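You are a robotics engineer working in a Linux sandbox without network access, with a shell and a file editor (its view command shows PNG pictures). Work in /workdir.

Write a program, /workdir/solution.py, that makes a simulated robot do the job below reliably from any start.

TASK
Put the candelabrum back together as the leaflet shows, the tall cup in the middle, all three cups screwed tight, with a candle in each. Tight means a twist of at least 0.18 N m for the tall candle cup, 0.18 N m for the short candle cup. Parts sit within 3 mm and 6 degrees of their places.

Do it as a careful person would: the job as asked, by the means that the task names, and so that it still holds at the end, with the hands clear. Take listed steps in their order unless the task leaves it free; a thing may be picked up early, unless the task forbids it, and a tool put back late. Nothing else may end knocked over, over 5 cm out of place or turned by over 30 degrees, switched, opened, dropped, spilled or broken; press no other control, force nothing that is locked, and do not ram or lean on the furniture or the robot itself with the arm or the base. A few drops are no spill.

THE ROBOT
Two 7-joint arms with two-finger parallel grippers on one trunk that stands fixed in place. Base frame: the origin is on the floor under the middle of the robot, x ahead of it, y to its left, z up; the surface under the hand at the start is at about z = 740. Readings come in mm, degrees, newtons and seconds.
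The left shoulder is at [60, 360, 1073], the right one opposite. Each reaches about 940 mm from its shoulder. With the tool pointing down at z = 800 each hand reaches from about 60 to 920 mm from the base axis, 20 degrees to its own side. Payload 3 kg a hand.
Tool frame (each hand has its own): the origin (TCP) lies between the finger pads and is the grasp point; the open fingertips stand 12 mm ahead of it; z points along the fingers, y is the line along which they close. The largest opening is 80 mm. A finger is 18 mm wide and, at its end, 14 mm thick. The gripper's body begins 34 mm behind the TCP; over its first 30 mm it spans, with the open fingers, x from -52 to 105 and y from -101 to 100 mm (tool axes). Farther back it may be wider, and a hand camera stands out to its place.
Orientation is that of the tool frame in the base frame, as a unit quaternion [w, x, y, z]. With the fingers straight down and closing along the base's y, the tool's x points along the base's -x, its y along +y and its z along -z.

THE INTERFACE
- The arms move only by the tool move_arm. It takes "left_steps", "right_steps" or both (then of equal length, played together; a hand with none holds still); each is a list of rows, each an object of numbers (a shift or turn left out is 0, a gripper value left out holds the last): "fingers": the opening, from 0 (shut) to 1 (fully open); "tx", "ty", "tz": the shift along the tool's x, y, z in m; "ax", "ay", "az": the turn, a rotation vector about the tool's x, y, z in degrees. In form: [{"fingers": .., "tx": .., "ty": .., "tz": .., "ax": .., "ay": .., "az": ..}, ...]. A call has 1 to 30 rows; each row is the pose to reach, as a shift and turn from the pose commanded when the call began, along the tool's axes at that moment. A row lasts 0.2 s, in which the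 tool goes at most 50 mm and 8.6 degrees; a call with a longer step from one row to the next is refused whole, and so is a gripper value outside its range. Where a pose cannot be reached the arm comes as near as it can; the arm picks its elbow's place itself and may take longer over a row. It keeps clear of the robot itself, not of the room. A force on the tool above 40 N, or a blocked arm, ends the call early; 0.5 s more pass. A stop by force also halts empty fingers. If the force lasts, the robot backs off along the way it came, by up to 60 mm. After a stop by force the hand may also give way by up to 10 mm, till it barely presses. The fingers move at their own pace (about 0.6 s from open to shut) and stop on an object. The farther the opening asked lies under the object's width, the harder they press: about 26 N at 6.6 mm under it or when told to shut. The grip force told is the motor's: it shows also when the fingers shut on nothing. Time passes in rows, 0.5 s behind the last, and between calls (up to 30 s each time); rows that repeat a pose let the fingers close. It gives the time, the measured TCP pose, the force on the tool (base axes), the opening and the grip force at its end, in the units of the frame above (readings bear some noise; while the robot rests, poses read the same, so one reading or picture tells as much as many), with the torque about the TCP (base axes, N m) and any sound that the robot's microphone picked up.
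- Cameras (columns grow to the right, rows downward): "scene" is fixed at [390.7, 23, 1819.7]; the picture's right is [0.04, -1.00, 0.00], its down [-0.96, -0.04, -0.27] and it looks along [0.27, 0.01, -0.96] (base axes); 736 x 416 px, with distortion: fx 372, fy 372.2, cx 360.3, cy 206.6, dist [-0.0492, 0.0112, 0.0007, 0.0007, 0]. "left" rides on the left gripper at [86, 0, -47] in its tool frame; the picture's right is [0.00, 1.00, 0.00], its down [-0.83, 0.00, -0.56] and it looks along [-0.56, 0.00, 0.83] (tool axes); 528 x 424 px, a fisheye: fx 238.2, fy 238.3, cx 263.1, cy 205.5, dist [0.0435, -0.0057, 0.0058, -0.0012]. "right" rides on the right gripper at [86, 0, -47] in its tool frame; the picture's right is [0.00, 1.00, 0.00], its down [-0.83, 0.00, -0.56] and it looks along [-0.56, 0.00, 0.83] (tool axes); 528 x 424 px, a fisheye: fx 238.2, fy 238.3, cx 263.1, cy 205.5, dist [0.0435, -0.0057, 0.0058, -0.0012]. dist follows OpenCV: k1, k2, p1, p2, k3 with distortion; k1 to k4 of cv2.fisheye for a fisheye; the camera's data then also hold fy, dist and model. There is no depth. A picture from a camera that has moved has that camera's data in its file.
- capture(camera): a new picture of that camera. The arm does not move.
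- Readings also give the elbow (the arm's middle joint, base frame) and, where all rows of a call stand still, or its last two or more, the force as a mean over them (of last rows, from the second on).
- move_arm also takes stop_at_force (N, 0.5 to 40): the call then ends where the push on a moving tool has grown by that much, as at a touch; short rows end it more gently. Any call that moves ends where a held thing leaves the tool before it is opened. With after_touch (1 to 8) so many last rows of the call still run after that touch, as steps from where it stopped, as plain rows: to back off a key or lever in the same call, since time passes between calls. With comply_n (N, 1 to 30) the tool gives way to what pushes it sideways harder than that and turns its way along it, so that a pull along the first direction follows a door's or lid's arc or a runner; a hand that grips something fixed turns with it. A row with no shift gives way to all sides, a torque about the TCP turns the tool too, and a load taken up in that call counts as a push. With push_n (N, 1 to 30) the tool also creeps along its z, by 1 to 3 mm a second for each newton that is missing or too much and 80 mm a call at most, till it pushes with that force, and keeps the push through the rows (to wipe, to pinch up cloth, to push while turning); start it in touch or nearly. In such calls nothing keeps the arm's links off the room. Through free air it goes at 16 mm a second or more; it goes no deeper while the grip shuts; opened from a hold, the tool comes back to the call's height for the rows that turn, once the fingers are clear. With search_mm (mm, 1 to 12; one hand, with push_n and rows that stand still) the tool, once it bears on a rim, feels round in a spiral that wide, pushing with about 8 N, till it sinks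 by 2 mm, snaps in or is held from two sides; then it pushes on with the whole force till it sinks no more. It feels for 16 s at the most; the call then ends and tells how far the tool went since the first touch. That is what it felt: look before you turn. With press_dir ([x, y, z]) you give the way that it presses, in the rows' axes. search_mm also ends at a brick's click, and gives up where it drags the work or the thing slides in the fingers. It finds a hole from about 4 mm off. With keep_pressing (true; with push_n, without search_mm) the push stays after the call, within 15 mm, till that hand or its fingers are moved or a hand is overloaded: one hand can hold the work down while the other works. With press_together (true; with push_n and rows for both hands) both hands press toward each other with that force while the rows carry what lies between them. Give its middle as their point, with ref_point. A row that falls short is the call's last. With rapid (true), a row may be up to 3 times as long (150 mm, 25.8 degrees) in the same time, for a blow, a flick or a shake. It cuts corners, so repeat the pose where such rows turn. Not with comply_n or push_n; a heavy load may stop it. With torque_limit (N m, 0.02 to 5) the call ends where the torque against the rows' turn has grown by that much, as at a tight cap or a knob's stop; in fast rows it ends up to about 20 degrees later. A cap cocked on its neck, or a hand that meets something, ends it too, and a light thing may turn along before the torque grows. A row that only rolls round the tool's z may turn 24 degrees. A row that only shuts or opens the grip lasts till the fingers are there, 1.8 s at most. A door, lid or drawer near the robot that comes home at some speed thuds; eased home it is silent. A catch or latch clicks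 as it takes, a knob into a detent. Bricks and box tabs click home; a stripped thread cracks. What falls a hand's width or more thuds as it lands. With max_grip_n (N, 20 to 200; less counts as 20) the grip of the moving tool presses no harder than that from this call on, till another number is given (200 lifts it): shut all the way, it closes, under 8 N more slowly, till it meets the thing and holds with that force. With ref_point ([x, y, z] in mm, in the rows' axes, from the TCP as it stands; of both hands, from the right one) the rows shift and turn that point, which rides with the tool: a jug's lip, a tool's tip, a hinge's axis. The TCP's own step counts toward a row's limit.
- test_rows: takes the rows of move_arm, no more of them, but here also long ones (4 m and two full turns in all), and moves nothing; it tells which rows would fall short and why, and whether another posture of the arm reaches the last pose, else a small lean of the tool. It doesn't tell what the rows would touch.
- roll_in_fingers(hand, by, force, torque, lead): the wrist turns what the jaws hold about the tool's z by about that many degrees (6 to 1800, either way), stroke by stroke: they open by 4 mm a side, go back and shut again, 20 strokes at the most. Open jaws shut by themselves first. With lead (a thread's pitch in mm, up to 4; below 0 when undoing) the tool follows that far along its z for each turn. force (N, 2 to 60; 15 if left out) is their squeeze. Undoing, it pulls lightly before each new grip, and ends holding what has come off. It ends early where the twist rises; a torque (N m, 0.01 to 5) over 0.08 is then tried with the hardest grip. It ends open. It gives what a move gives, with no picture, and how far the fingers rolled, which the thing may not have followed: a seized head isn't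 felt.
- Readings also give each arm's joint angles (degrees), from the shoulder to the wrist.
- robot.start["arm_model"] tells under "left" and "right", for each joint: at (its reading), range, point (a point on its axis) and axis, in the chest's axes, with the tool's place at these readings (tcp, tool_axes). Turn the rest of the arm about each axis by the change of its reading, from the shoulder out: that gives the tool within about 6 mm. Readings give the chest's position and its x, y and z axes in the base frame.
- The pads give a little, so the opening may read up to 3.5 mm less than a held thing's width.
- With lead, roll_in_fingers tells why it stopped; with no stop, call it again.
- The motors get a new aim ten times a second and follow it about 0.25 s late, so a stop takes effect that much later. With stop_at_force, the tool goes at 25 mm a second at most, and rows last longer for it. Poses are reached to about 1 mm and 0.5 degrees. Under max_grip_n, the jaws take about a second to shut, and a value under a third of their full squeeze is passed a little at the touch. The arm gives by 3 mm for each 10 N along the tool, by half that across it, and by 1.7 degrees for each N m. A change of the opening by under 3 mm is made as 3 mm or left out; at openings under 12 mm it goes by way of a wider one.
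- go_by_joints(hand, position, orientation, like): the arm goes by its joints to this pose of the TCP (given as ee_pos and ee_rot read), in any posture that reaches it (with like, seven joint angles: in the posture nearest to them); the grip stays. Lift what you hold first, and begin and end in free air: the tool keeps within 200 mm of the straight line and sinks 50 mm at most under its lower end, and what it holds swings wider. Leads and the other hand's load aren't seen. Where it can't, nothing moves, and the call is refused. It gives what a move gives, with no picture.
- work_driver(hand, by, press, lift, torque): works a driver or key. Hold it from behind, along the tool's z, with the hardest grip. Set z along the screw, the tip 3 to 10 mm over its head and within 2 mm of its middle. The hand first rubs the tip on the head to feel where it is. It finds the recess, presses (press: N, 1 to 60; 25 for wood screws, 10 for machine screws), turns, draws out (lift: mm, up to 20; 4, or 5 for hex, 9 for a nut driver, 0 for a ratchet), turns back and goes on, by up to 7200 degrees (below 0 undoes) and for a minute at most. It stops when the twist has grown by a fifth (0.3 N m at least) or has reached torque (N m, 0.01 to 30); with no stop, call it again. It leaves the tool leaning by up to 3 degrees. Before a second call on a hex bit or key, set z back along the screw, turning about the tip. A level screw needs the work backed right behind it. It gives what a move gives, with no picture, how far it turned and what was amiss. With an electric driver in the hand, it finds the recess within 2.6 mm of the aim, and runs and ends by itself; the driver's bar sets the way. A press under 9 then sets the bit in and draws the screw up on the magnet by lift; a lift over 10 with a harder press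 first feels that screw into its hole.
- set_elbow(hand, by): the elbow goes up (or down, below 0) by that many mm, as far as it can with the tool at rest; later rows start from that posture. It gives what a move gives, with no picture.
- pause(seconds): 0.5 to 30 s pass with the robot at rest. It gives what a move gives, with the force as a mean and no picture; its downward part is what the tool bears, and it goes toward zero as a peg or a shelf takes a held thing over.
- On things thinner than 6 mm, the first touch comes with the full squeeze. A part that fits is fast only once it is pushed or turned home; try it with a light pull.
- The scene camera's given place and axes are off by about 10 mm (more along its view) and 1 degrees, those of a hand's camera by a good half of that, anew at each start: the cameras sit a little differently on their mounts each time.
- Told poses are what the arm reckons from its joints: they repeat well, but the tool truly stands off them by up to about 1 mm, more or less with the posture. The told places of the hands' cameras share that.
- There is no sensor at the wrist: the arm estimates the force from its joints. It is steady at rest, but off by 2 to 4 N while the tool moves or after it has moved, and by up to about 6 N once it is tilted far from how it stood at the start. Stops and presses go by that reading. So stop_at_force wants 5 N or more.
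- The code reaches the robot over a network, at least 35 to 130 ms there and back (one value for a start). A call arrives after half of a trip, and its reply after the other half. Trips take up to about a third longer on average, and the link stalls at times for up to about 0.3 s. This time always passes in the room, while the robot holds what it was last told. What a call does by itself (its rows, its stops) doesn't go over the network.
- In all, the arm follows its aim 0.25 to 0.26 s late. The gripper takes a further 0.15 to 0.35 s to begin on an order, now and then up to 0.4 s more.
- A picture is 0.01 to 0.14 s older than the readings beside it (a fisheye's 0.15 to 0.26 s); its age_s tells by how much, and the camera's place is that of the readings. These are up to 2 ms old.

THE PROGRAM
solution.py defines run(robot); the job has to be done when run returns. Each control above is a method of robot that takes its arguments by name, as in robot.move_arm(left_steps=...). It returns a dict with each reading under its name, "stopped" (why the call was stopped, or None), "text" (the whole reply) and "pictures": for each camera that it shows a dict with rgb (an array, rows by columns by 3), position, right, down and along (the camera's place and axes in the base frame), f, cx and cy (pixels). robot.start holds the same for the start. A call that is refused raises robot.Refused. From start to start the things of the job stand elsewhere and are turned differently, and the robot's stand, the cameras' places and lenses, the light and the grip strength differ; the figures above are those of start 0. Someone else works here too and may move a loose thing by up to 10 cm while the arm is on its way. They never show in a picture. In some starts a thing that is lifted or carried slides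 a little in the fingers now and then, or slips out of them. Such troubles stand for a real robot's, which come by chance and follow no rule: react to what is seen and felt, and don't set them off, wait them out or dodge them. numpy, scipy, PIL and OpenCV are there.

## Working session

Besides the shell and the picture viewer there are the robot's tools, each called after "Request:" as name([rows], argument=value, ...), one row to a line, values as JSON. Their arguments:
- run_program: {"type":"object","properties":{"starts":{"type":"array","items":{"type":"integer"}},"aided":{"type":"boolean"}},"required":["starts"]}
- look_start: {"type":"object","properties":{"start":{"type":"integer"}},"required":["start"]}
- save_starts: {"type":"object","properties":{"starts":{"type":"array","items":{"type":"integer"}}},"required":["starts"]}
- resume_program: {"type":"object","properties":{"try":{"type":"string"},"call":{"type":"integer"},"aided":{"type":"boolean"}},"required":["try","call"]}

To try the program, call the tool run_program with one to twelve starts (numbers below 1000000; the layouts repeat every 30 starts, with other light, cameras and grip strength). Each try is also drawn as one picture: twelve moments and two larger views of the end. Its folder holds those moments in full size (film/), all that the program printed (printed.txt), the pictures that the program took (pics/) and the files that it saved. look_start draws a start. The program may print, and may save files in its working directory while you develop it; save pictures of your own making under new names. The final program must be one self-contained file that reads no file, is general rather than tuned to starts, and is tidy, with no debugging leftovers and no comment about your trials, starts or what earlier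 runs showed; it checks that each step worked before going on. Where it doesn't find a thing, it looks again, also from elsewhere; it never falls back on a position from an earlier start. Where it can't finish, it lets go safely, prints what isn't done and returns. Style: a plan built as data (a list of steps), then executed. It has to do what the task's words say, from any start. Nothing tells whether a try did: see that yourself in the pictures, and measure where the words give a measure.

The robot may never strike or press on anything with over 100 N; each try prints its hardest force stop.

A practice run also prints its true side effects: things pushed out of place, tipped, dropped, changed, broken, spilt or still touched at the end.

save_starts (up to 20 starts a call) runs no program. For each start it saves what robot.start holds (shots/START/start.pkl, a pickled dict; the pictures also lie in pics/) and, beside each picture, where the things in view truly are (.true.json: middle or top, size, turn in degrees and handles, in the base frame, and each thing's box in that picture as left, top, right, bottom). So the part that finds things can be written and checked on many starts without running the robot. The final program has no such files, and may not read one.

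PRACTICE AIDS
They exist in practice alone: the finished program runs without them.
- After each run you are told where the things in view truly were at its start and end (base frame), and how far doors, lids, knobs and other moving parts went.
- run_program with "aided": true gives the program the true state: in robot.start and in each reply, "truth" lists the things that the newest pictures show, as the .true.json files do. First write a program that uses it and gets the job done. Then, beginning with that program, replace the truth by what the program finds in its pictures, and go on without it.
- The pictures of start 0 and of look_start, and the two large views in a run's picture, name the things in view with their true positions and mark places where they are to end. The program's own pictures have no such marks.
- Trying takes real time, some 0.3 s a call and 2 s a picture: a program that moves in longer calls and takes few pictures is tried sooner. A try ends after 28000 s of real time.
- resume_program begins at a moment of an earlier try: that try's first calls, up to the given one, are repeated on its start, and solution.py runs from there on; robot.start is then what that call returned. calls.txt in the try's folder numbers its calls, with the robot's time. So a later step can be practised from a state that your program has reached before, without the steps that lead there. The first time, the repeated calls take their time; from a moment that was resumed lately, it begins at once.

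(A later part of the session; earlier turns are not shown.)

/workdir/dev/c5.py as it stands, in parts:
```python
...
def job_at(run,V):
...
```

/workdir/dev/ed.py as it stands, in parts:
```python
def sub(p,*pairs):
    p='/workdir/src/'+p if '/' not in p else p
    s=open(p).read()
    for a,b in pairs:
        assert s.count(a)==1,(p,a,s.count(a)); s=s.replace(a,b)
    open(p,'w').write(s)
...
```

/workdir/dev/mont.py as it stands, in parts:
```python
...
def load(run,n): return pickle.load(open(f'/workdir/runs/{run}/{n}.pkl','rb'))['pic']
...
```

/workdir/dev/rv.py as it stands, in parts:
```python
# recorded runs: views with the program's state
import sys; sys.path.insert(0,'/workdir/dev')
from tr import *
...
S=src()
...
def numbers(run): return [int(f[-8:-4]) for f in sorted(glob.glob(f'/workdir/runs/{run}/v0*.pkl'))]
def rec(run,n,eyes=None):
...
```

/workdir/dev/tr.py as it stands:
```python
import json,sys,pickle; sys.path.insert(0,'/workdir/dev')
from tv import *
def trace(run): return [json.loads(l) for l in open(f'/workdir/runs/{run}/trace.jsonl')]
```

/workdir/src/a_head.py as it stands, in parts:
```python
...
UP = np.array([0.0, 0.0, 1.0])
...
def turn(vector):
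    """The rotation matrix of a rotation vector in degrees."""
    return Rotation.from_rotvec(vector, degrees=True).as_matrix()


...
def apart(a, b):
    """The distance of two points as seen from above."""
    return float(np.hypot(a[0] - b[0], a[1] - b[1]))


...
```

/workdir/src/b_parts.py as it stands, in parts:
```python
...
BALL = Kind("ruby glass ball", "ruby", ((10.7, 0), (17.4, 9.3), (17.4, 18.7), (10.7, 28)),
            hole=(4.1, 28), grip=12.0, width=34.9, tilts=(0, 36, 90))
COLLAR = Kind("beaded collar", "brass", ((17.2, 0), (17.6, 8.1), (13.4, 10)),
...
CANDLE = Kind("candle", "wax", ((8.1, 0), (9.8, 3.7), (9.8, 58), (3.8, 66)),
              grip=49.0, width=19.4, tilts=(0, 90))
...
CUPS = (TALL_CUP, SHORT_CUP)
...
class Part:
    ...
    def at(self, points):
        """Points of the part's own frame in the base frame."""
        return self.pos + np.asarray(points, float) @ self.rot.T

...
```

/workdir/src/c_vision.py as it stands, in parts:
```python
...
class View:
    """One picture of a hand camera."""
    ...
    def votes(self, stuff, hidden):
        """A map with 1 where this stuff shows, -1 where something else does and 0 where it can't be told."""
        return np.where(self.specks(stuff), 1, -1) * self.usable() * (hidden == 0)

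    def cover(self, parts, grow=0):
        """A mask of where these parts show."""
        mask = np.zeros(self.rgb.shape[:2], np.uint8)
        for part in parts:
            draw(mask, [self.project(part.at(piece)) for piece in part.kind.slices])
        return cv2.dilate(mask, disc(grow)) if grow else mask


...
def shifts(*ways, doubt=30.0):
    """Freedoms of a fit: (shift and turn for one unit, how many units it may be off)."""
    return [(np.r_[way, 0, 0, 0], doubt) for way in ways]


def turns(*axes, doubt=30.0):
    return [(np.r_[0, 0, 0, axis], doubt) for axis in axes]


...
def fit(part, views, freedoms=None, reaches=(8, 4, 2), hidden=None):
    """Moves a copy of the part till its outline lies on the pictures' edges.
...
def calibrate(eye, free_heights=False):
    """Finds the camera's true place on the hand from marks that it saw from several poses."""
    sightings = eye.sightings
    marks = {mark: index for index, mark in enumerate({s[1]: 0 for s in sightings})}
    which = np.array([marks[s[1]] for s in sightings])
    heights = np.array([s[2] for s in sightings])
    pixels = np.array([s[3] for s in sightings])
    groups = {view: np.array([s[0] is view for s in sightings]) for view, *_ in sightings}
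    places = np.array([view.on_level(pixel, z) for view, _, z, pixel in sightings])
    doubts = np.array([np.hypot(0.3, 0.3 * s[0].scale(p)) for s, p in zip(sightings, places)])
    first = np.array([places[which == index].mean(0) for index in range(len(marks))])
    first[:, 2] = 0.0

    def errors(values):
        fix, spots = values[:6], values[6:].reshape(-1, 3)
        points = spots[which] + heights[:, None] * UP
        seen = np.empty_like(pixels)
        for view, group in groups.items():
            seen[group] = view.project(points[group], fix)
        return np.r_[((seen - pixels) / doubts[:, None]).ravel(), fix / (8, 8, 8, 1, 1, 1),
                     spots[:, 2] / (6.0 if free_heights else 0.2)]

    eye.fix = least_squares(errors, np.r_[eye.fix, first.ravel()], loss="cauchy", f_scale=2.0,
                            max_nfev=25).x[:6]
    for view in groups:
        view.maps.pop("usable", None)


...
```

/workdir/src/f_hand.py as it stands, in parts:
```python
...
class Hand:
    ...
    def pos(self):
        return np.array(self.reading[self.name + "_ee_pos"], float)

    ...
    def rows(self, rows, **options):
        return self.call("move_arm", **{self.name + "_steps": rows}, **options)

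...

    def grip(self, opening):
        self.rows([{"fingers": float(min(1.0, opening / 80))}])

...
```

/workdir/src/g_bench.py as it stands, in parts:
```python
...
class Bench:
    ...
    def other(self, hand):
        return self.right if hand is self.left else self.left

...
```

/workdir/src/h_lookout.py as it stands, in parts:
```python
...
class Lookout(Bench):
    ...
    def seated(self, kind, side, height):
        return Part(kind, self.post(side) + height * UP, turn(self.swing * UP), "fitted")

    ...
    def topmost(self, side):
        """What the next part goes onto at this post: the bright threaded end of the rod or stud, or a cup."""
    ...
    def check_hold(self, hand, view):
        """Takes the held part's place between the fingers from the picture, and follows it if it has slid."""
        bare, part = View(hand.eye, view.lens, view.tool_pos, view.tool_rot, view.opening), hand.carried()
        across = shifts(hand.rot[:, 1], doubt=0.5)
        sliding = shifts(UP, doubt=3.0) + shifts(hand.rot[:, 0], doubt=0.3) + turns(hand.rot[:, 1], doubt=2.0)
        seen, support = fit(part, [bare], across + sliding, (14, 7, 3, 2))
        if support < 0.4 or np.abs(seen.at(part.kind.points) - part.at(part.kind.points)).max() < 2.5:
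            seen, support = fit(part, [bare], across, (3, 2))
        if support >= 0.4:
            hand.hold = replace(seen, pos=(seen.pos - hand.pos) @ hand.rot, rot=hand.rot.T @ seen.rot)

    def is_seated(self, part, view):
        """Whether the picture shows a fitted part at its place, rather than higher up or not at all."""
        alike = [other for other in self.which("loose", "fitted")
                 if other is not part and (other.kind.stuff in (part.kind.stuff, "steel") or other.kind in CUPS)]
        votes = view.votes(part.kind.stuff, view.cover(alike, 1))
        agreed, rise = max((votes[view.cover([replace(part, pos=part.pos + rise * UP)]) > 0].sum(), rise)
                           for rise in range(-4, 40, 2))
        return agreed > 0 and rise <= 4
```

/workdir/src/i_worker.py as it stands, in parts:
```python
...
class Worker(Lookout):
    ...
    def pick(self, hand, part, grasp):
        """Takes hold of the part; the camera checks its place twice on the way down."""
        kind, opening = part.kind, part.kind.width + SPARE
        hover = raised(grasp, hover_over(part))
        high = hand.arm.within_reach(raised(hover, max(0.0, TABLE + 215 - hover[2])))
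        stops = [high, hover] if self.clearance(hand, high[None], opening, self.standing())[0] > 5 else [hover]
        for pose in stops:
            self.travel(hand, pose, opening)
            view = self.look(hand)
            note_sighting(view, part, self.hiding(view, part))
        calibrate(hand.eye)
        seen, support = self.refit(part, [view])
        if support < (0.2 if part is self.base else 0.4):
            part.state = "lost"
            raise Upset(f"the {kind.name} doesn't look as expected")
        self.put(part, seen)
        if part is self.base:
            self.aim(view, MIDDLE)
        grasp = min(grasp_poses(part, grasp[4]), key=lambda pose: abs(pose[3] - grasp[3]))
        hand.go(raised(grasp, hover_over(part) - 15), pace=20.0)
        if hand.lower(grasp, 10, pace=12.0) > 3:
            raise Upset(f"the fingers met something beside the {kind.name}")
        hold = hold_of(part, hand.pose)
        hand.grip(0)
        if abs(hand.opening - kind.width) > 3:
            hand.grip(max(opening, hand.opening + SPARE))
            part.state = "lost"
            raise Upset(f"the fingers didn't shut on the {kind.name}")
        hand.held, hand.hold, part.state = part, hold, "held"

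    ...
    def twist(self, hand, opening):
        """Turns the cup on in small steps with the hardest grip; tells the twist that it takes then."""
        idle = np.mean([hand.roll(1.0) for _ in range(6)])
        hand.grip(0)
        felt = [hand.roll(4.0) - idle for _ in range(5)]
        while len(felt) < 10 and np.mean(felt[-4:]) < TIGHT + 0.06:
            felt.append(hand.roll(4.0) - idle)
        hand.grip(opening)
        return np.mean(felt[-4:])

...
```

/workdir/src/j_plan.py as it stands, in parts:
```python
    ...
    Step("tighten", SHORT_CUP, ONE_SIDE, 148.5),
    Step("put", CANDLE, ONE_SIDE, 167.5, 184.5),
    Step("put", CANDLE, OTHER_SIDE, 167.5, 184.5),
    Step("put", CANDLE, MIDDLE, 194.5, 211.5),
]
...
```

View /workdir/out/a.png

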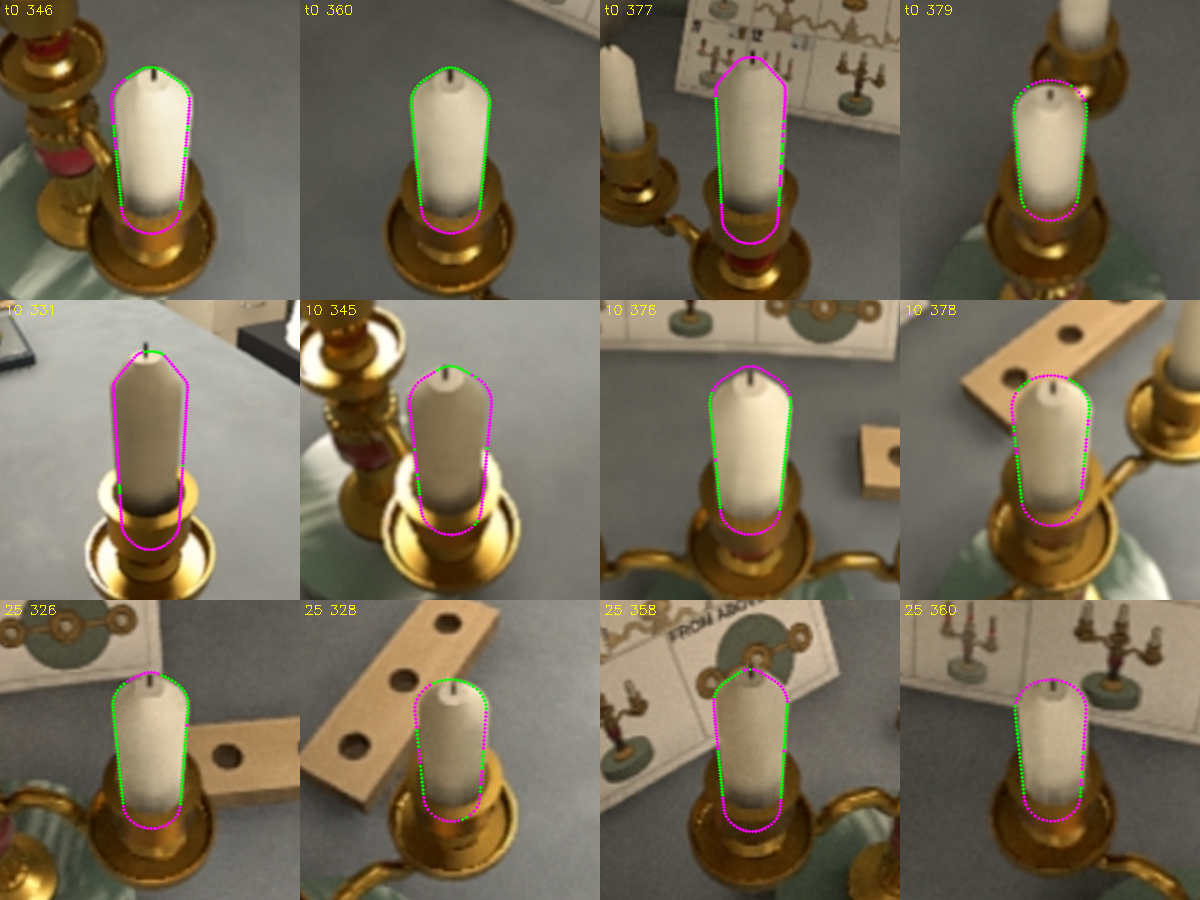

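```bash
cd /workdir; grep -n "hold changed" runs/01[5-7]_start*/log.txt | awk '{print}' | cut -c1-220 | awk -F'[][]' '{print}' | head -70; cat out/o1.txt out/o2.txt | cut -c1-250
```

```text
runs/017_start0/log.txt:21:[37 t=87]    hold changed bell foot@[-0.2, 0.0, 13.5] bell foot@[-0.2, 0.5, 13.5] [-0.  0. -0.]
runs/017_start0/log.txt:28:[53 t=113]    hold changed fluted stem@[-0.2, 0.0, 35.8] fluted stem@[-0.2, 0.5, 35.8] [0. 0. 0.]
runs/017_start0/log.txt:47:[95 t=188]    hold changed cross arm@[0.3, 0.0, 13.9] cross arm@[0.3, 0.1, 13.9] [ 0. -0.  0.]
runs/017_start0/log.txt:58:[111 t=219]    hold changed spool neck@[2.5, 0.0, 15.5] spool neck@[2.5, 0.0, 15.5] [-0. -0. -0.]
runs/017_start0/log.txt:69:[127 t=250]    hold changed drip pan@[-0.6, 0.0, 13.6] drip pan@[-0.6, 0.3, 13.6] [0. 0. 0.]
runs/017_start0/log.txt:78:[145 t=285]    hold changed tall candle cup@[-31.6, -0.1, 24.6] tall candle cup@[-29.0, -0.2, 23.5] [ 0.   0.9 -0. ]
runs/017_start0/log.txt:89:[172 t=341]    hold changed tall candle cup@[-32.0, -0.0, 24.8] tall candle cup@[-32.0, 0.4, 24.8] [-0. -0.  0.]
runs/017_start0/log.txt:97:[185 t=361]    hold changed tall candle cup@[-0.6, 0.0, 41.9] tall candle cup@[-0.6, 0.0, 41.9] [-0.  0. -0.]
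runs/017_start0/log.txt:118:[228 t=504]    hold changed drip pan@[-0.1, 0.0, 13.9] drip pan@[-0.1, 0.7, 13.9] [ 0. -0. -0.]
runs/017_start0/log.txt:130:[243 t=535]    hold changed drip pan@[2.1, 0.0, 15.9] drip pan@[2.1, 0.0, 15.9] [ 0. -0.  0.]
runs/017_start0/log.txt:141:[258 t=561]    hold changed short candle cup@[0.3, 0.0, 37.4] short candle cup@[0.3, 0.2, 37.4] [-0. -0. -0.]
runs/017_start0/log.txt:160:[300 t=699]    hold changed short candle cup@[-0.7, 0.0, 36.7] short candle cup@[-0.7, 0.0, 36.7] [ 0. -0. -0.]
runs/017_start0/log.txt:181:[341 t=827]    hold changed candle@[0.4, 0.0, 54.0] candle@[0.4, 0.4, 54.0] [ 0. -0. -0.]
runs/017_start0/log.txt:190:[355 t=849]    hold changed candle@[-0.3, 0.0, 54.0] candle@[-0.3, 0.4, 54.0] [-0. -0.  0.]
runs/017_start10/log.txt:21:[37 t=87]    hold changed bell foot@[0.8, 0.0, 13.0] bell foot@[0.8, 0.3, 13.0] [-0. -0. -0.]
runs/017_start10/log.txt:28:[52 t=118]    hold changed fluted stem@[0.1, 0.0, 36.2] fluted stem@[0.1, 0.2, 36.2] [-0.  0. -0.]
runs/017_start10/log.txt:41:[83 t=172]    hold changed beaded collar@[-0.5, 0.0, 13.5] beaded collar@[-0.5, -0.1, 13.5] [ 0. -0.  0.]
runs/017_start10/log.txt:49:[100 t=225]    hold changed short candle cup@[6.2, 0.0, 36.5] short candle cup@[6.2, 0.1, 36.5] [-0.  0. -0.]
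runs/017_start10/log.txt:54:[113 t=252]    hold changed cross arm@[-0.2, 0.0, 13.2] cross arm@[-0.2, 0.1, 13.2] [ 0. -0.  0.]
runs/017_start10/log.txt:75:[143 t=305]    hold changed drip pan@[2.6, 0.0, 15.2] drip pan@[2.6, -0.0, 15.2] [-0.  0. -0.]
runs/017_start10/log.txt:86:[159 t=331]    hold changed tall candle cup@[22.1, 0.2, 36.9] tall candle cup@[22.1, 0.4, 36.9] [ 0.  0. -0.]
runs/017_start10/log.txt:95:[172 t=350]    hold changed tall candle cup@[-0.0, 0.0, 41.5] tall candle cup@[-0.0, -0.0, 41.5] [0. 0. 0.]
runs/017_start10/log.txt:124:[228 t=516]    hold changed drip pan@[0.4, 0.0, 13.2] drip pan@[0.4, -0.2, 13.2] [ 0.  0. -0.]
runs/017_start10/log.txt:156:[282 t=670]    hold changed short candle cup@[0.2, 0.0, 37.5] short candle cup@[0.2, -0.2, 37.5] [ 0.  0. -0.]
runs/017_start10/log.txt:177:[326 t=820]    hold changed candle@[19.5, 0.0, 50.0] candle@[19.5, -0.3, 50.0] [ 0. -0.  0.]
runs/017_start10/log.txt:188:[340 t=841]    hold changed candle@[0.6, 0.0, 53.4] candle@[-1.0, 0.4, 55.7] [-0.  -2.7 -0. ]
runs/017_start10/log.txt:199:[357 t=880]    hold changed candle@[-35.7, 0.0, 38.2] candle@[-38.8, 0.4, 40.9] [-0.  -0.5  0. ]
runs/017_start10/log.txt:207:[371 t=906]    hold changed candle@[-0.7, 0.0, 53.3] candle@[-2.7, -0.3, 56.2] [-0.  -3.3  0. ]
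runs/017_start13/log.txt:26:[44 t=101]    hold changed bell foot@[-0.5, 0.0, 14.0] bell foot@[-0.5, 0.2, 14.0] [ 0.  0. -0.]
runs/017_start13/log.txt:33:[58 t=128]    hold changed fluted stem@[0.2, 0.0, 35.6] fluted stem@[0.2, -0.0, 35.6] [-0. -0. -0.]
runs/017_start13/log.txt:45:[85 t=175]    hold changed beaded collar@[0.1, 0.0, 13.8] beaded collar@[0.1, -0.1, 13.8] [ 0. -0.  0.]
runs/017_start13/log.txt:55:[109 t=215]    hold changed spool neck@[0.7, 0.0, 15.9] spool neck@[0.7, -0.3, 15.9] [-0.  0.  0.]
runs/017_start13/log.txt:64:[136 t=269]    hold changed spool neck@[0.5, 0.0, 16.0] spool neck@[0.5, -0.3, 16.0] [-0.  0. -0.]
runs/017_start13/log.txt:69:[149 t=286]    hold changed spool neck@[0.4, 0.0, 15.7] spool neck@[0.4, -0.2, 15.7] [-0. -0. -0.]
runs/017_start13/log.txt:74:[162 t=304]    hold changed spool neck@[0.1, 0.0, 16.0] spool neck@[0.1, -0.4, 16.0] [ 0. -0. -0.]
runs/017_start13/log.txt:79:[175 t=322]    hold changed spool neck@[-0.5, 0.0, 16.0] spool neck@[-0.5, -0.2, 16.0] [-0. -0.  0.]
runs/017_start13/log.txt:84:[188 t=340]    hold changed spool neck@[-0.2, 0.0, 15.6] spool neck@[-0.2, -0.4, 15.6] [0. 0. 0.]
runs/017_start13/log.txt:89:[201 t=359]    hold changed spool neck@[0.2, 0.0, 15.9] spool neck@[0.2, -0.2, 15.9] [-0. -0.  0.]
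runs/017_start13/log.txt:94:[214 t=378]    hold changed spool neck@[0.2, 0.0, 16.0] spool neck@[0.2, -0.2, 16.0] [-0. -0.  0.]
runs/017_start13/log.txt:99:[229 t=400]    hold changed spool neck@[0.2, 0.0, 15.9] spool neck@[0.2, -0.3, 15.9] [ 0.  0. -0.]
runs/017_start13/log.txt:104:[242 t=419]    hold changed spool neck@[-0.3, 0.0, 16.0] spool neck@[-0.3, -0.3, 16.0] [ 0. -0.  0.]
runs/017_start25/log.txt:34:[65 t=142]    hold changed fluted stem@[13.4, 0.0, 33.5] fluted stem@[13.4, -0.3, 33.5] [-0. -0.  0.]
runs/017_start25/log.txt:54:[110 t=225]    hold changed cross arm@[-0.9, 0.0, 14.3] cross arm@[-0.9, -0.0, 14.3] [-0.  0. -0.]
runs/017_start25/log.txt:65:[125 t=253]    hold changed spool neck@[0.1, 0.0, 16.1] spool neck@[0.1, -0.2, 16.1] [0. 0. 0.]
runs/017_start25/log.txt:84:[155 t=304]    hold changed tall candle cup@[-32.5, -0.1, 24.2] tall candle cup@[-30.1, -0.5, 23.9] [ 0.   2.4 -0. ]
runs/017_start25/log.txt:95:[170 t=325]    hold changed tall candle cup@[0.1, 0.0, 42.2] tall candle cup@[0.1, -0.3, 42.2] [ 0. -0. -0.]
runs/017_start25/log.txt:116:[210 t=451]    hold changed drip pan@[0.4, 0.0, 14.5] drip pan@[0.4, -0.4, 11.8] [-0.   1.6  0. ]
runs/017_start25/log.txt:125:[225 t=477]    hold changed drip pan@[0.3, 0.0, 13.3] drip pan@[0.3, -0.2, 13.3] [ 0. -0.  0.]
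runs/017_start25/log.txt:136:[239 t=498]    hold changed short candle cup@[0.8, 0.0, 37.2] short candle cup@[0.8, -0.4, 37.2] [ 0. -0.  0.]
runs/017_start25/log.txt:155:[280 t=640]    hold changed short candle cup@[-0.3, 0.0, 37.1] short candle cup@[-0.3, 0.8, 37.1] [-0.  0. -0.]
runs/017_start25/log.txt:176:[321 t=783]    hold changed candle@[0.4, 0.0, 54.3] candle@[-1.8, -0.1, 56.4] [-0.  -3.7 -0. ]
runs/017_start25/log.txt:191:[339 t=805]    hold changed candle@[-0.8, 0.0, 54.1] candle@[-0.8, -0.3, 54.1] [0. 0. 0.]
0 ok t=773 calls=275 pics=69 resets=9 cpu=29 worst=(13, 4, [806.0, 51.0, 755.0, 15.0, 12.0]) swing=-114
     L:bell L:flut L:ruby L:bead L:cros L:spoo/12 L:drip L:tall/24 v L:tall R:drip L:drip/12 L:shor L:shor L:cand L:cand R:cand/24
1 ok t=744 calls=263 pics=69 resets=5 cpu=28 worst=(12, 1, [668.0, 264.0, 754.0, -0.0, 0.0]) swing=-99
     L:bell L:flut L:ruby L:bead L:cros L:spoo L:drip L:tall/24 v L:tall L:drip L:drip L:shor L:shor L:cand/12 L:cand R:cand/24
```

```bash
cd /workdir; export OMP_NUM_THREADS=1; cat > /tmp/a.py <<'E'
import sys; sys.path.insert(0,'/workdir/dev')
from rv import *
from sol import shifts,turns,fit,UP,View,replace
for run in ('017_start0','017_start10','017_start25'):
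    for n in numbers(run)[12:]:
        V=rec(run,n)
        if not V.load: continue
        bare=View(V.eye,V.lens,V.tool_pos,V.tool_rot,V.opening); R=V.tool_rot
        across=shifts(R[:,1],doubt=0.5); sliding=shifts(UP,doubt=3.0)+shifts(R[:,0],doubt=0.3)+turns(R[:,1],doubt=2.0)
        out=f'{run[-2:]} {n} {V.load.kind.name[:10]:10}'
        for dz,da in ((0,0),(4,0),(8,0),(0,8)):
            T=S.turn(da*R[:,1]); part=replace(V.load,pos=V.tool_pos+T@(V.load.pos-V.tool_pos)+dz*UP,rot=T@V.load.rot)
            a,sa=fit(part,[bare],across,(3,2)); b,sb=fit(part,[bare],across+sliding,(14,7,3,2))
            out+=f' | {sa:.2f} {sb:.2f} e={np.abs(b.at(part.kind.points)-V.load.at(part.kind.points)).max():.1f}'
        print(out)
E
python /tmp/a.py
```

```text
t0 37 bell foot  | 0.66 0.83 e=0.6 | 0.03 0.83 e=0.6 | 0.04 0.23 e=2.1 | 0.30 0.80 e=0.7
t0 53 fluted ste | 0.71 0.92 e=0.5 | 0.29 0.92 e=0.5 | 0.13 0.92 e=0.5 | 0.36 0.72 e=2.4
t0 67 ruby glass | 0.38 0.35 e=0.6 | 0.09 0.29 e=2.6 | 0.01 0.18 e=2.6 | 0.25 0.26 e=4.5
t0 81 beaded col | 0.33 0.84 e=0.8 | 0.01 0.83 e=0.8 | 0.03 0.83 e=0.8 | 0.38 0.79 e=2.0
t0 95 cross arm  | 0.60 0.78 e=2.3 | 0.23 0.79 e=2.3 | 0.14 0.39 e=8.9 | 0.27 0.78 e=2.3
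t0 111 spool neck | 0.66 0.70 e=1.9 | 0.00 0.70 e=1.9 | 0.00 0.08 e=10.0 | 0.42 0.73 e=2.0
t0 127 drip pan   | 0.70 0.81 e=0.5 | 0.01 0.81 e=0.5 | 0.00 0.81 e=0.6 | 0.21 0.82 e=1.9
t0 145 tall candl | 0.54 0.98 e=3.0 | 0.67 0.98 e=3.0 | 0.29 0.98 e=3.1 | 0.53 0.96 e=5.3
t0 172 tall candl | 0.56 0.94 e=2.4 | 0.68 0.94 e=2.5 | 0.29 0.94 e=2.5 | 0.57 0.93 e=4.5
t0 185 tall candl | 0.69 0.75 e=0.2 | 0.11 0.74 e=0.2 | 0.07 0.74 e=0.2 | 0.27 0.60 e=2.1
t0 228 drip pan   | 0.60 0.76 e=0.7 | 0.03 0.76 e=0.8 | 0.00 0.76 e=0.8 | 0.23 0.76 e=2.3
t0 243 drip pan   | 0.65 0.70 e=0.4 | 0.00 0.71 e=0.4 | 0.12 0.24 e=13.6 | 0.06 0.70 e=1.8
t0 258 short cand | 0.83 0.92 e=0.2 | 0.14 0.92 e=0.2 | 0.06 0.87 e=0.8 | 0.24 0.62 e=2.9
t0 300 short cand | 0.52 0.95 e=0.6 | 0.11 0.95 e=0.6 | 0.09 0.09 e=8.9 | 0.28 0.73 e=2.5
t0 341 candle     | 0.77 0.82 e=0.6 | 0.54 0.81 e=0.6 | 0.47 0.82 e=0.7 | 0.38 0.76 e=3.9
t0 355 candle     | 0.80 0.81 e=0.4 | 0.48 0.81 e=0.3 | 0.41 0.81 e=0.4 | 0.40 0.79 e=3.7
t0 371 candle     | 0.12 0.17 e=3.0 | 0.10 0.17 e=2.8 | 0.09 0.17 e=2.7 | 0.16 0.18 e=7.1
10 37 bell foot  | 0.41 0.73 e=1.5 | 0.02 0.72 e=1.5 | 0.03 0.07 e=9.3 | 0.32 0.67 e=1.8
10 52 fluted ste | 0.66 0.78 e=0.8 | 0.23 0.78 e=0.8 | 0.15 0.76 e=0.8 | 0.37 0.61 e=3.1
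10 68 ruby glass | 0.39 0.43 e=0.4 | 0.08 0.44 e=0.4 | 0.00 0.09 e=4.4 | 0.25 0.28 e=4.3
10 83 beaded col | 0.72 0.85 e=0.6 | 0.01 0.85 e=0.6 | 0.01 0.10 e=10.3 | 0.36 0.84 e=1.2
10 100 short cand | 0.50 0.56 e=0.7 | 0.09 0.50 e=0.6 | 0.02 0.24 e=3.7 | 0.16 0.37 e=2.8
10 113 cross arm  | 0.45 0.75 e=2.2 | 0.14 0.75 e=2.2 | 0.17 0.36 e=13.2 | 0.27 0.32 e=12.3
10 128 spool neck | 0.39 0.80 e=1.1 | 0.04 0.80 e=1.1 | 0.02 0.12 e=6.4 | 0.34 0.78 e=1.8
10 143 drip pan   | 0.58 0.95 e=0.8 | 0.00 0.94 e=0.8 | 0.00 0.05 e=9.8 | 0.12 0.87 e=1.6
10 159 tall candl | 0.67 0.83 e=0.6 | 0.15 0.83 e=0.6 | 0.09 0.84 e=0.6 | 0.35 0.46 e=4.9
10 172 tall candl | 0.72 0.73 e=0.3 | 0.15 0.73 e=0.3 | 0.10 0.16 e=8.1 | 0.28 0.56 e=2.9
10 213 drip pan   | 0.22 0.82 e=1.6 | 0.01 0.82 e=1.6 | 0.05 0.21 e=15.0 | 0.22 0.81 e=2.6
10 228 drip pan   | 0.70 0.85 e=0.6 | 0.01 0.85 e=0.6 | 0.02 0.35 e=2.9 | 0.16 0.85 e=1.6
10 242 short cand | 0.30 0.73 e=1.5 | 0.10 0.73 e=1.5 | 0.08 0.58 e=1.8 | 0.26 0.47 e=2.4
10 282 short cand | 0.51 0.66 e=0.6 | 0.18 0.66 e=0.6 | 0.10 0.58 e=1.4 | 0.15 0.45 e=2.8
10 326 candle     | 0.49 0.54 e=1.2 | 0.30 0.54 e=1.0 | 0.25 0.26 e=8.3 | 0.20 0.33 e=6.1
10 340 candle     | 0.50 0.62 e=2.1 | 0.40 0.61 e=1.7 | 0.35 0.60 e=1.5 | 0.25 0.51 e=3.1
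10 357 candle     | 0.76 0.93 e=1.6 | 0.46 0.93 e=1.0 | 0.42 0.92 e=0.5 | 0.08 0.61 e=8.5
10 371 candle     | 0.31 0.40 e=3.4 | 0.15 0.40 e=1.1 | 0.13 0.18 e=9.5 | 0.18 0.37 e=6.2
25 48 bell foot  | 0.37 0.77 e=0.8 | 0.11 0.77 e=0.8 | 0.03 0.77 e=0.8 | 0.36 0.70 e=1.9
25 65 fluted ste | 0.50 0.69 e=1.6 | 0.30 0.80 e=1.9 | 0.14 0.66 e=1.7 | 0.27 0.48 e=3.8
25 82 ruby glass | 0.36 0.42 e=0.6 | 0.19 0.41 e=0.8 | 0.00 0.22 e=3.3 | 0.30 0.37 e=4.5
25 96 beaded col | 0.21 0.90 e=1.5 | 0.04 0.90 e=1.5 | 0.08 0.91 e=1.5 | 0.29 0.84 e=2.5
25 110 cross arm  | 0.55 0.70 e=1.1 | 0.18 0.70 e=1.1 | 0.07 0.68 e=0.9 | 0.22 0.64 e=1.1
25 125 spool neck | 0.96 0.98 e=0.2 | 0.06 0.98 e=0.2 | 0.05 0.98 e=0.2 | 0.61 0.91 e=1.3
25 139 drip pan   | 0.27 0.77 e=1.7 | 0.11 0.77 e=1.8 | 0.01 0.77 e=1.8 | 0.32 0.74 e=3.1
25 155 tall candl | 0.41 0.99 e=2.8 | 0.30 0.99 e=2.9 | 0.42 0.98 e=2.9 | 0.68 0.97 e=5.3
25 170 tall candl | 0.70 0.73 e=0.4 | 0.16 0.73 e=0.4 | 0.07 0.73 e=0.4 | 0.23 0.58 e=2.5
25 210 drip pan   | 0.03 0.76 e=3.4 | 0.29 0.76 e=3.4 | 0.02 0.76 e=3.5 | 0.03 0.74 e=4.8
25 225 drip pan   | 0.42 0.64 e=1.2 | 0.03 0.64 e=1.3 | 0.01 0.64 e=1.3 | 0.22 0.62 e=2.6
25 239 short cand | 0.62 0.76 e=0.5 | 0.15 0.77 e=0.5 | 0.07 0.76 e=0.5 | 0.20 0.58 e=2.4
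25 280 short cand | 0.53 0.76 e=0.7 | 0.18 0.76 e=0.7 | 0.07 0.76 e=0.7 | 0.18 0.52 e=2.8
25 321 candle     | 0.54 0.55 e=0.3 | 0.32 0.55 e=0.3 | 0.28 0.54 e=0.3 | 0.32 0.51 e=8.0
25 339 candle     | 0.63 0.88 e=2.2 | 0.47 0.88 e=2.2 | 0.40 0.87 e=2.2 | 0.64 0.88 e=3.2
25 353 candle     | 0.15 0.17 e=3.2 | 0.14 0.15 e=0.5 | 0.08 0.19 e=1.1 | 0.20 0.22 e=5.9
```

```bash
cd /workdir; export OMP_NUM_THREADS=1; cat dev/c7.py; python dev/c7.py 017_start0 017_start10 017_start25 | cut -c1-260 | head -60
```

```text
import sys; sys.path.insert(0,'/workdir/dev')
from rv import *
import re
for run in sys.argv[1:]:
    T={r['n']:r for r in trace(run)}; log=open(f'/workdir/runs/{run}/log.txt').read()
    def yaws(n):
        return {t['name'].split()[0]+(str(round(t['centre'][1])) if 'short' in t['name'] else ''):t['yaw'] for t in T[n].get('truth') or [] if t['name'] in('marble base','cross arm') or 'cup' in t['name'] and t['centre'][2]>800}
    for m in re.finditer(r'\[(\d+) t=\d+\]    twist (\w+) \S+ -> (\S+)',log):
        n,h=int(m[1]),m[2]; k=n
        while T[k]['call']!='roll_in_fingers': k-=1
        rolls=[(T[j]['fingers rolled'],bool(T[j]['stopped'])) for j in range(k-7,k+1) if T[j]['call']=='roll_in_fingers']
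        print(run,n,h,m[3],rolls,'grip',max(T[j][h+'_gripper_force'] for j in range(k,n)),'z',T[n][h+'_ee_pos'][2]-740,'\n    ',[T[j][h+'_ft_torque'][2] for j in range(k+3,n+1)],'F',T[n-1][h+'_ft_force'],'\n    ',yaws(k),yaws(n+3))
    last=[r for r in T.values() if r.get('truth')][-1]
    seen={}
    for r in T.values():
        for t in r.get('truth') or []:
            if t['centre'][2]>780: seen[t['name'],round(t['centre'][1]/40)]=(r['n'],t['centre'],t['tilt'],t['foot_top_z'])
    for k,v in seen.items():
        if v[0]>len(T)-60: print('   ',k[0],v)
017_start0 213 left 0.31 [(720.0, False), (376.0, True)] grip 26.3 z 202.60000000000002 
     [0.19, 0.23, 0.07, 0.07, 0.1, 0.09, 0.09, 0.27, 0.42, 0.38, 0.44, 0.5, 0.07] F [1.2, 0.4, 2.1] 
     {'marble': -101.0, 'cross': 66.0, 'tall': -54.0} {'marble': -101.0, 'cross': 66.0, 'tall': -66.0}
017_start0 286 left 0.27 [(720.0, False), (379.0, True)] grip 26.2 z 175.79999999999995 
     [0.14, 0.13, 0.14, -0.02, 0.07, 0.09, 0.11, 0.5, 0.49, 0.33, 0.21, 0.43, 0.05] F [4.1, -1.6, -1.2] 
     {'marble': -100.0, 'cross': 66.0, 'tall': -66.0, 'short232': -131.0} {'marble': -101.0, 'cross': 66.0, 'tall': -67.0, 'short232': -132.0}
017_start0 329 left 0.36 [(720.0, False), (370.0, True)] grip 26.4 z 176.29999999999995 
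     [0.09, 0.13, 0.14, 0.06, 0.1, 0.03, 0.08, 0.45, 0.5, 0.55, 0.35, 0.41, 0.12] F [-0.7, 0.0, -0.6] 
     {'marble': -101.0, 'cross': 65.0, 'tall': -67.0, 'short231': -133.0, 'short77': -138.0} {'marble': -102.0, 'cross': 64.0, 'tall': -68.0, 'short231': -134.0, 'short78': -146.0}
    marble base (381, [528.0, 154.0, 829.0], 0, [740.0, 919.0])
    bell foot (381, [527.0, 154.0, 785.0], 0, [775.0, 795.0])
    fluted stem (381, [527.0, 154.0, 815.0], 0, [795.0, 835.0])
    ruby glass ball (381, [527.0, 154.0, 849.0], 0, [835.0, 863.0])
    beaded collar (381, [527.0, 154.0, 868.0], 0, [863.0, 873.0])
    cross arm (381, [528.0, 154.0, 886.0], 0, [873.0, 900.0])
    spool neck (381, [527.0, 154.0, 894.0], 0, [885.0, 903.0])
    drip pan (381, [527.0, 154.0, 908.0], 0, [903.0, 913.0])
    tall candle cup (381, [528.0, 154.0, 929.0], 0, [907.0, 952.0])
    drip pan (381, [491.0, 78.0, 890.0], 0, [885.0, 895.0])
    drip pan (381, [564.0, 232.0, 890.0], 0, [885.0, 895.0])
    short candle cup (381, [564.0, 231.0, 907.0], 0, [889.0, 925.0])
    short candle cup (381, [491.0, 78.0, 907.0], 0, [889.0, 925.0])
    dinner candle (381, [492.0, 78.0, 939.0], 0, [906.0, 972.0])
    dinner candle (381, [565.0, 232.0, 939.0], 0, [906.0, 972.0])
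    dinner candle (369, [773.0, -85.0, 1025.0], 0, [992.0, 1058.0])
    dinner candle (381, [528.0, 154.0, 966.0], 0, [933.0, 999.0])
017_start10 200 left 0.28 [(720.0, False), (408.0, True)] grip 37.3 z 202.29999999999995 
     [-0.03, 0.05, 0.01, 0.02, 0.02, 0.01, 0.03, 0.23, 0.29, 0.22, 0.33, 0.35, 0.04] F [0.2, 0.9, 1.5] 
     {'marble': -95.0, 'cross': -88.0, 'tall': 56.0} {'marble': -95.0, 'cross': -88.0, 'tall': 37.0}
017_start10 270 left 0.51 [(720.0, False), (364.0, True)] grip 36.8 z 175.60000000000002 
     [0.0, 0.04, 0.03, 0.04, 0.12, 0.12, 0.07, 0.26, 0.57, 0.54, 0.65, 0.51, 0.11] F [1.2, 0.4, 1.0] 
     {'marble': -95.0, 'cross': -87.0, 'tall': 38.0, 'short164': -106.0} {'marble': -95.0, 'cross': -87.0, 'tall': 38.0, 'short164': -114.0}
017_start10 311 right 0.40 [(720.0, False), (364.0, True)] grip 37.1 z 175.0 
     [0.0, -0.12, 0.03, 0.02, -0.05, -0.03, -0.1, 0.2, 0.26, 0.48, 0.44, 0.33, 0.03] F [-1.5, -2.7, 0.0] 
     {'marble': -95.0, 'cross': -87.0, 'tall': 38.0, 'short164': -114.0, 'short-6': 94.0} {'marble': -95.0, 'cross': -88.0, 'tall': 38.0, 'short164': -114.0, 'short-6': 86.0}
    marble base (446, [603.0, 79.0, 829.0], 0, [740.0, 919.0])
    bell foot (446, [603.0, 79.0, 785.0], 0, [775.0, 795.0])
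    fluted stem (446, [602.0, 79.0, 815.0], 0, [795.0, 835.0])
    ruby glass ball (446, [603.0, 79.0, 849.0], 0, [835.0, 863.0])
    beaded collar (446, [603.0, 79.0, 868.0], 0, [863.0, 873.0])
    cross arm (446, [603.0, 79.0, 886.0], 0, [873.0, 900.0])
    spool neck (446, [602.0, 79.0, 894.0], 0, [885.0, 903.0])
    drip pan (446, [603.0, 79.0, 908.0], 0, [903.0, 913.0])
    tall candle cup (446, [603.0, 79.0, 929.0], 0, [907.0, 952.0])
    drip pan (446, [606.0, -6.0, 890.0], 0, [885.0, 895.0])
    drip pan (446, [599.0, 164.0, 890.0], 0, [885.0, 895.0])
    short candle cup (446, [599.0, 164.0, 907.0], 0, [889.0, 925.0])
    short candle cup (446, [606.0, -6.0, 907.0], 0, [889.0, 925.0])
    dinner candle (446, [607.0, -7.0, 939.0], 0, [906.0, 972.0])
    dinner candle (446, [599.0, 164.0, 939.0], 0, [906.0, 972.0])
    dinner candle (446, [602.0, 79.0, 966.0], 0, [933.0, 999.0])
017_start25 198 left 0.43 [(720.0, False), (372.0, True)] grip 30.7 z 202.70000000000005 
     [-0.07, -0.09, -0.1, -0.08, -0.06, -0.05, -0.03, 0.24, 0.21, 0.4, 0.39, 0.42, -0.04] F [-0.6, -0.4, 1.0] 
     {'marble': -104.0, 'cross': 70.0, 'tall': -3.0} {'marble': -104.0, 'cross': 70.0, 'tall': -22.0}
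017_start25 267 left 0.32 [(720.0, False), (369.0, True)] grip 30.4 z 175.0 
     [0.04, 0.02, -0.01, -0.06, -0.08, -0.06, -0.05, 0.36, 0.24, 0.16, 0.32, 0.45, 0.01] F [-0.9, -1.5, 0.9] 
     {'marble': -104.0, 'cross': 70.0, 'tall': -22.0, 'short191': -44.0} {'marble': -104.0, 'cross': 70.0, 'tall': -22.0, 'short191': -49.0}
017_start25 308 right 0.27 [(720.0, False), (359.0, True)] grip 30.3 z 174.89999999999998 
     [0.39, 0.37, 0.22, 0.18, 0.16, 0.4, 0.44, 0.59, 0.59, 0.32, 0.61, 0.69, 0.16] F [-0.3, 0.4, -0.1] 
     {'marble': -104.0, 'cross': 70.0, 'tall': -22.0, 'short190': -49.0, 'short31': -25.0} {'marble': -105.0, 'cross': 70.0, 'tall': -22.0, 'short190': -49.0, 'short31': -27.0}
```

```bash
cd /workdir; cat > /tmp/e.py <<'E'
import sys; sys.path.insert(0,'/workdir/dev')
from ed import *
sub('h_lookout.py',
('''        seen, support = fit(part, [bare], across + sliding, (14, 7, 3, 2))
        if support < 0.4 or np.abs(seen.at(part.kind.points) - part.at(part.kind.points)).max() < 2.5:
            seen, support = fit(part, [bare], across, (3, 2))
''','''        seen, support = fit(part, [bare], across, (3, 2))
        slid, better = fit(part, [bare], across + sliding, (14, 7, 3, 2))
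        if better > support + 0.15 and np.abs(slid.at(part.kind.points) - part.at(part.kind.points)).max() > 2.5:
            seen, support = slid, better
'''),
('''        """Whether the picture shows a fitted part at its place, rather than higher up or not at all."""
''','''        """Whether the picture shows a fitted part at its place, rather than higher up or not at all."""
        if part.kind is CANDLE:
            # Paper looks like wax, so a candle is judged where it hides its cup.
            cup = self.topmost(self.seats[part][0])
            hides = view.cover([cup]) & view.cover([replace(part, pos=cup.at((0, 0, cup.kind.height)))])
            return view.votes("wax", 1 - hides).sum() > 0
'''),
('''(other.kind.stuff in (part.kind.stuff, "steel") or other.kind in CUPS)]''','''other.kind.stuff in (part.kind.stuff, "steel")]'''))
sub('j_plan.py',('ONE_SIDE, 167.5','ONE_SIDE, 166.3'),('OTHER_SIDE, 167.5','OTHER_SIDE, 166.3'),('MIDDLE, 194.5','MIDDLE, 193.3'))
sub('c_vision.py',('view.maps.pop("usable", None)','view.maps.clear()'))
sub('f_hand.py',('''    def grip(self, opening):
        self.rows([{"fingers": float(min(1.0, opening / 80))}])''','''    def grip(self, opening, **options):
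        self.rows([{"fingers": float(min(1.0, opening / 80))}], **options)'''))
sub('i_worker.py',('''        hand.grip(0)
        felt''','''        hand.grip(0, max_grip_n=32)
        felt'''),('''        hand.grip(opening)
        return np.mean''','''        hand.grip(opening, max_grip_n=200)
        return np.mean'''),('with the hardest grip; tells','with a firm grip; tells'))
sub('b_parts.py',('tilts=(0, 36, 90)','tilts=(0, 54, 90)'))
E
python /tmp/e.py; export OMP_NUM_THREADS=1; cat > /tmp/a.py <<'E'
import sys; sys.path.insert(0,'/workdir/dev')
from c5 import *
for run,ns in (('017_start0',(329,346,360,377,379)),('017_start10',(331,345,376,378)),('017_start25',(326,328,358,360))):
    for n in ns+tuple(m for m in numbers(run) if ns[0]-30<m<ns[0]-12):
        if n not in numbers(run): continue
        V=rec(run,n); J,h=job_at(run,V); out=[]
        for side in (1,-1,0):
            cup=J.topmost(side)
            if cup.kind not in S.CUPS: continue
            c=J.seated(S.CANDLE,side,cup.pos[2]-740+cup.kind.height-18); has=any(p.kind is S.CANDLE and J.seats[p][0]==side for p in J.seats)
            hides=V.cover([cup])&V.cover([S.replace(c,pos=cup.at((0,0,cup.kind.height)))]); v=V.votes('wax',1-hides)
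            if S.apart(cup.pos,V.tool_pos)<50: out.append((side,has,int(v.sum()),int(np.abs(v).sum())))
        print(run,n,out)
E
python /tmp/a.py; cat out/o1.txt out/o2.txt | cut -c1-250
```

```text
017_start0 346 [(1, True, 725, 759)]
017_start0 360 [(-1, True, 748, 758)]
017_start0 377 [(0, True, 697, 727)]
017_start0 379 [(0, True, 528, 528)]
017_start0 300 []
017_start0 306 [(1, False, -988, 1012)]
017_start0 308 [(1, False, -1106, 1106)]
017_start10 331 [(1, True, 620, 948)]
017_start10 345 [(-1, True, 490, 846)]
017_start10 376 [(0, True, 805, 805)]
017_start10 378 [(0, True, 580, 642)]
017_start10 314 [(1, False, -912, 912)]
017_start25 326 [(1, True, 626, 638)]
017_start25 328 [(1, True, 450, 518)]
017_start25 358 [(-1, True, 603, 647)]
017_start25 360 [(-1, True, 489, 513)]
017_start25 311 [(1, False, -1187, 1187)]
0 ok t=773 calls=275 pics=69 resets=9 cpu=29 worst=(13, 4, [806.0, 51.0, 755.0, 15.0, 12.0]) swing=-114
     L:bell L:flut L:ruby L:bead L:cros L:spoo/12 L:drip L:tall/24 v L:tall R:drip L:drip/12 L:shor L:shor L:cand L:cand R:cand/24
2 ok t=761 calls=265 pics=72 resets=2 cpu=43 worst=(14, 2, [689.0, 376.0, 754.0, 30.0, -0.0]) swing=-14
     L:bell L:flut L:ruby L:bead/-24 L:cros L:spoo L:drip L:tall/24 v L:tall L:drip L:cand v L:drip/-12 L:shor L:shor L:cand L:cand R:cand/24
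1 ok t=744 calls=263 pics=69 resets=5 cpu=28 worst=(12, 1, [668.0, 264.0, 754.0, -0.0, 0.0]) swing=-99
     L:bell L:flut L:ruby L:bead L:cros L:spoo L:drip L:tall/24 v L:tall L:drip L:drip L:shor L:shor L:cand/12 L:cand R:cand/24
3 ok t=774 calls=273 pics=71 resets=6 cpu=45 worst=(8, 1, [861.0, 201.0, 756.0, -135.0, -24.0]) swing=-40
     L:marb ->[-30.   0.] L:bell L:flut/24 L:ruby L:bead/-24 L:cros L:spoo L:drip/12 L:tall/24 v L:tall L:drip L:drip L:shor L:shor/12 L:cand/12 R:cand/24 L:cand/12
Trying again: no hand can get at the drip pan.
5 FAILED no hand can get at the drip pan at put the drip pan (side) t=407 calls=166 pics=44 resets=6 cpu=25 worst=(15, 2, [561.0, 415.0, 757.0, 60.0, 0.0]) swing=-114
     L:bell L:flut L:ruby L:bead L:cros L:spoo L:drip L:shor v R:tall/-48 v L:tall L:drip
Trying again: no hand has room over the candelabrum.
7 FAILED no hand has room over the candelabrum at tighten the short candle cup (side) t=582 calls=214 pics=57 resets=3 cpu=31 worst=(7, 3, [758.0, 610.0, 776.0, 75.0, 24.0]) swing=-45
     L:marb ->[-150.  105.] L:bell L:flut/24 L:ruby L:bead/-24 L:cros/12 L:spoo/-24 L:drip/12 L:tall/24 v L:tall L:drip L:drip L:shor L:shor
```

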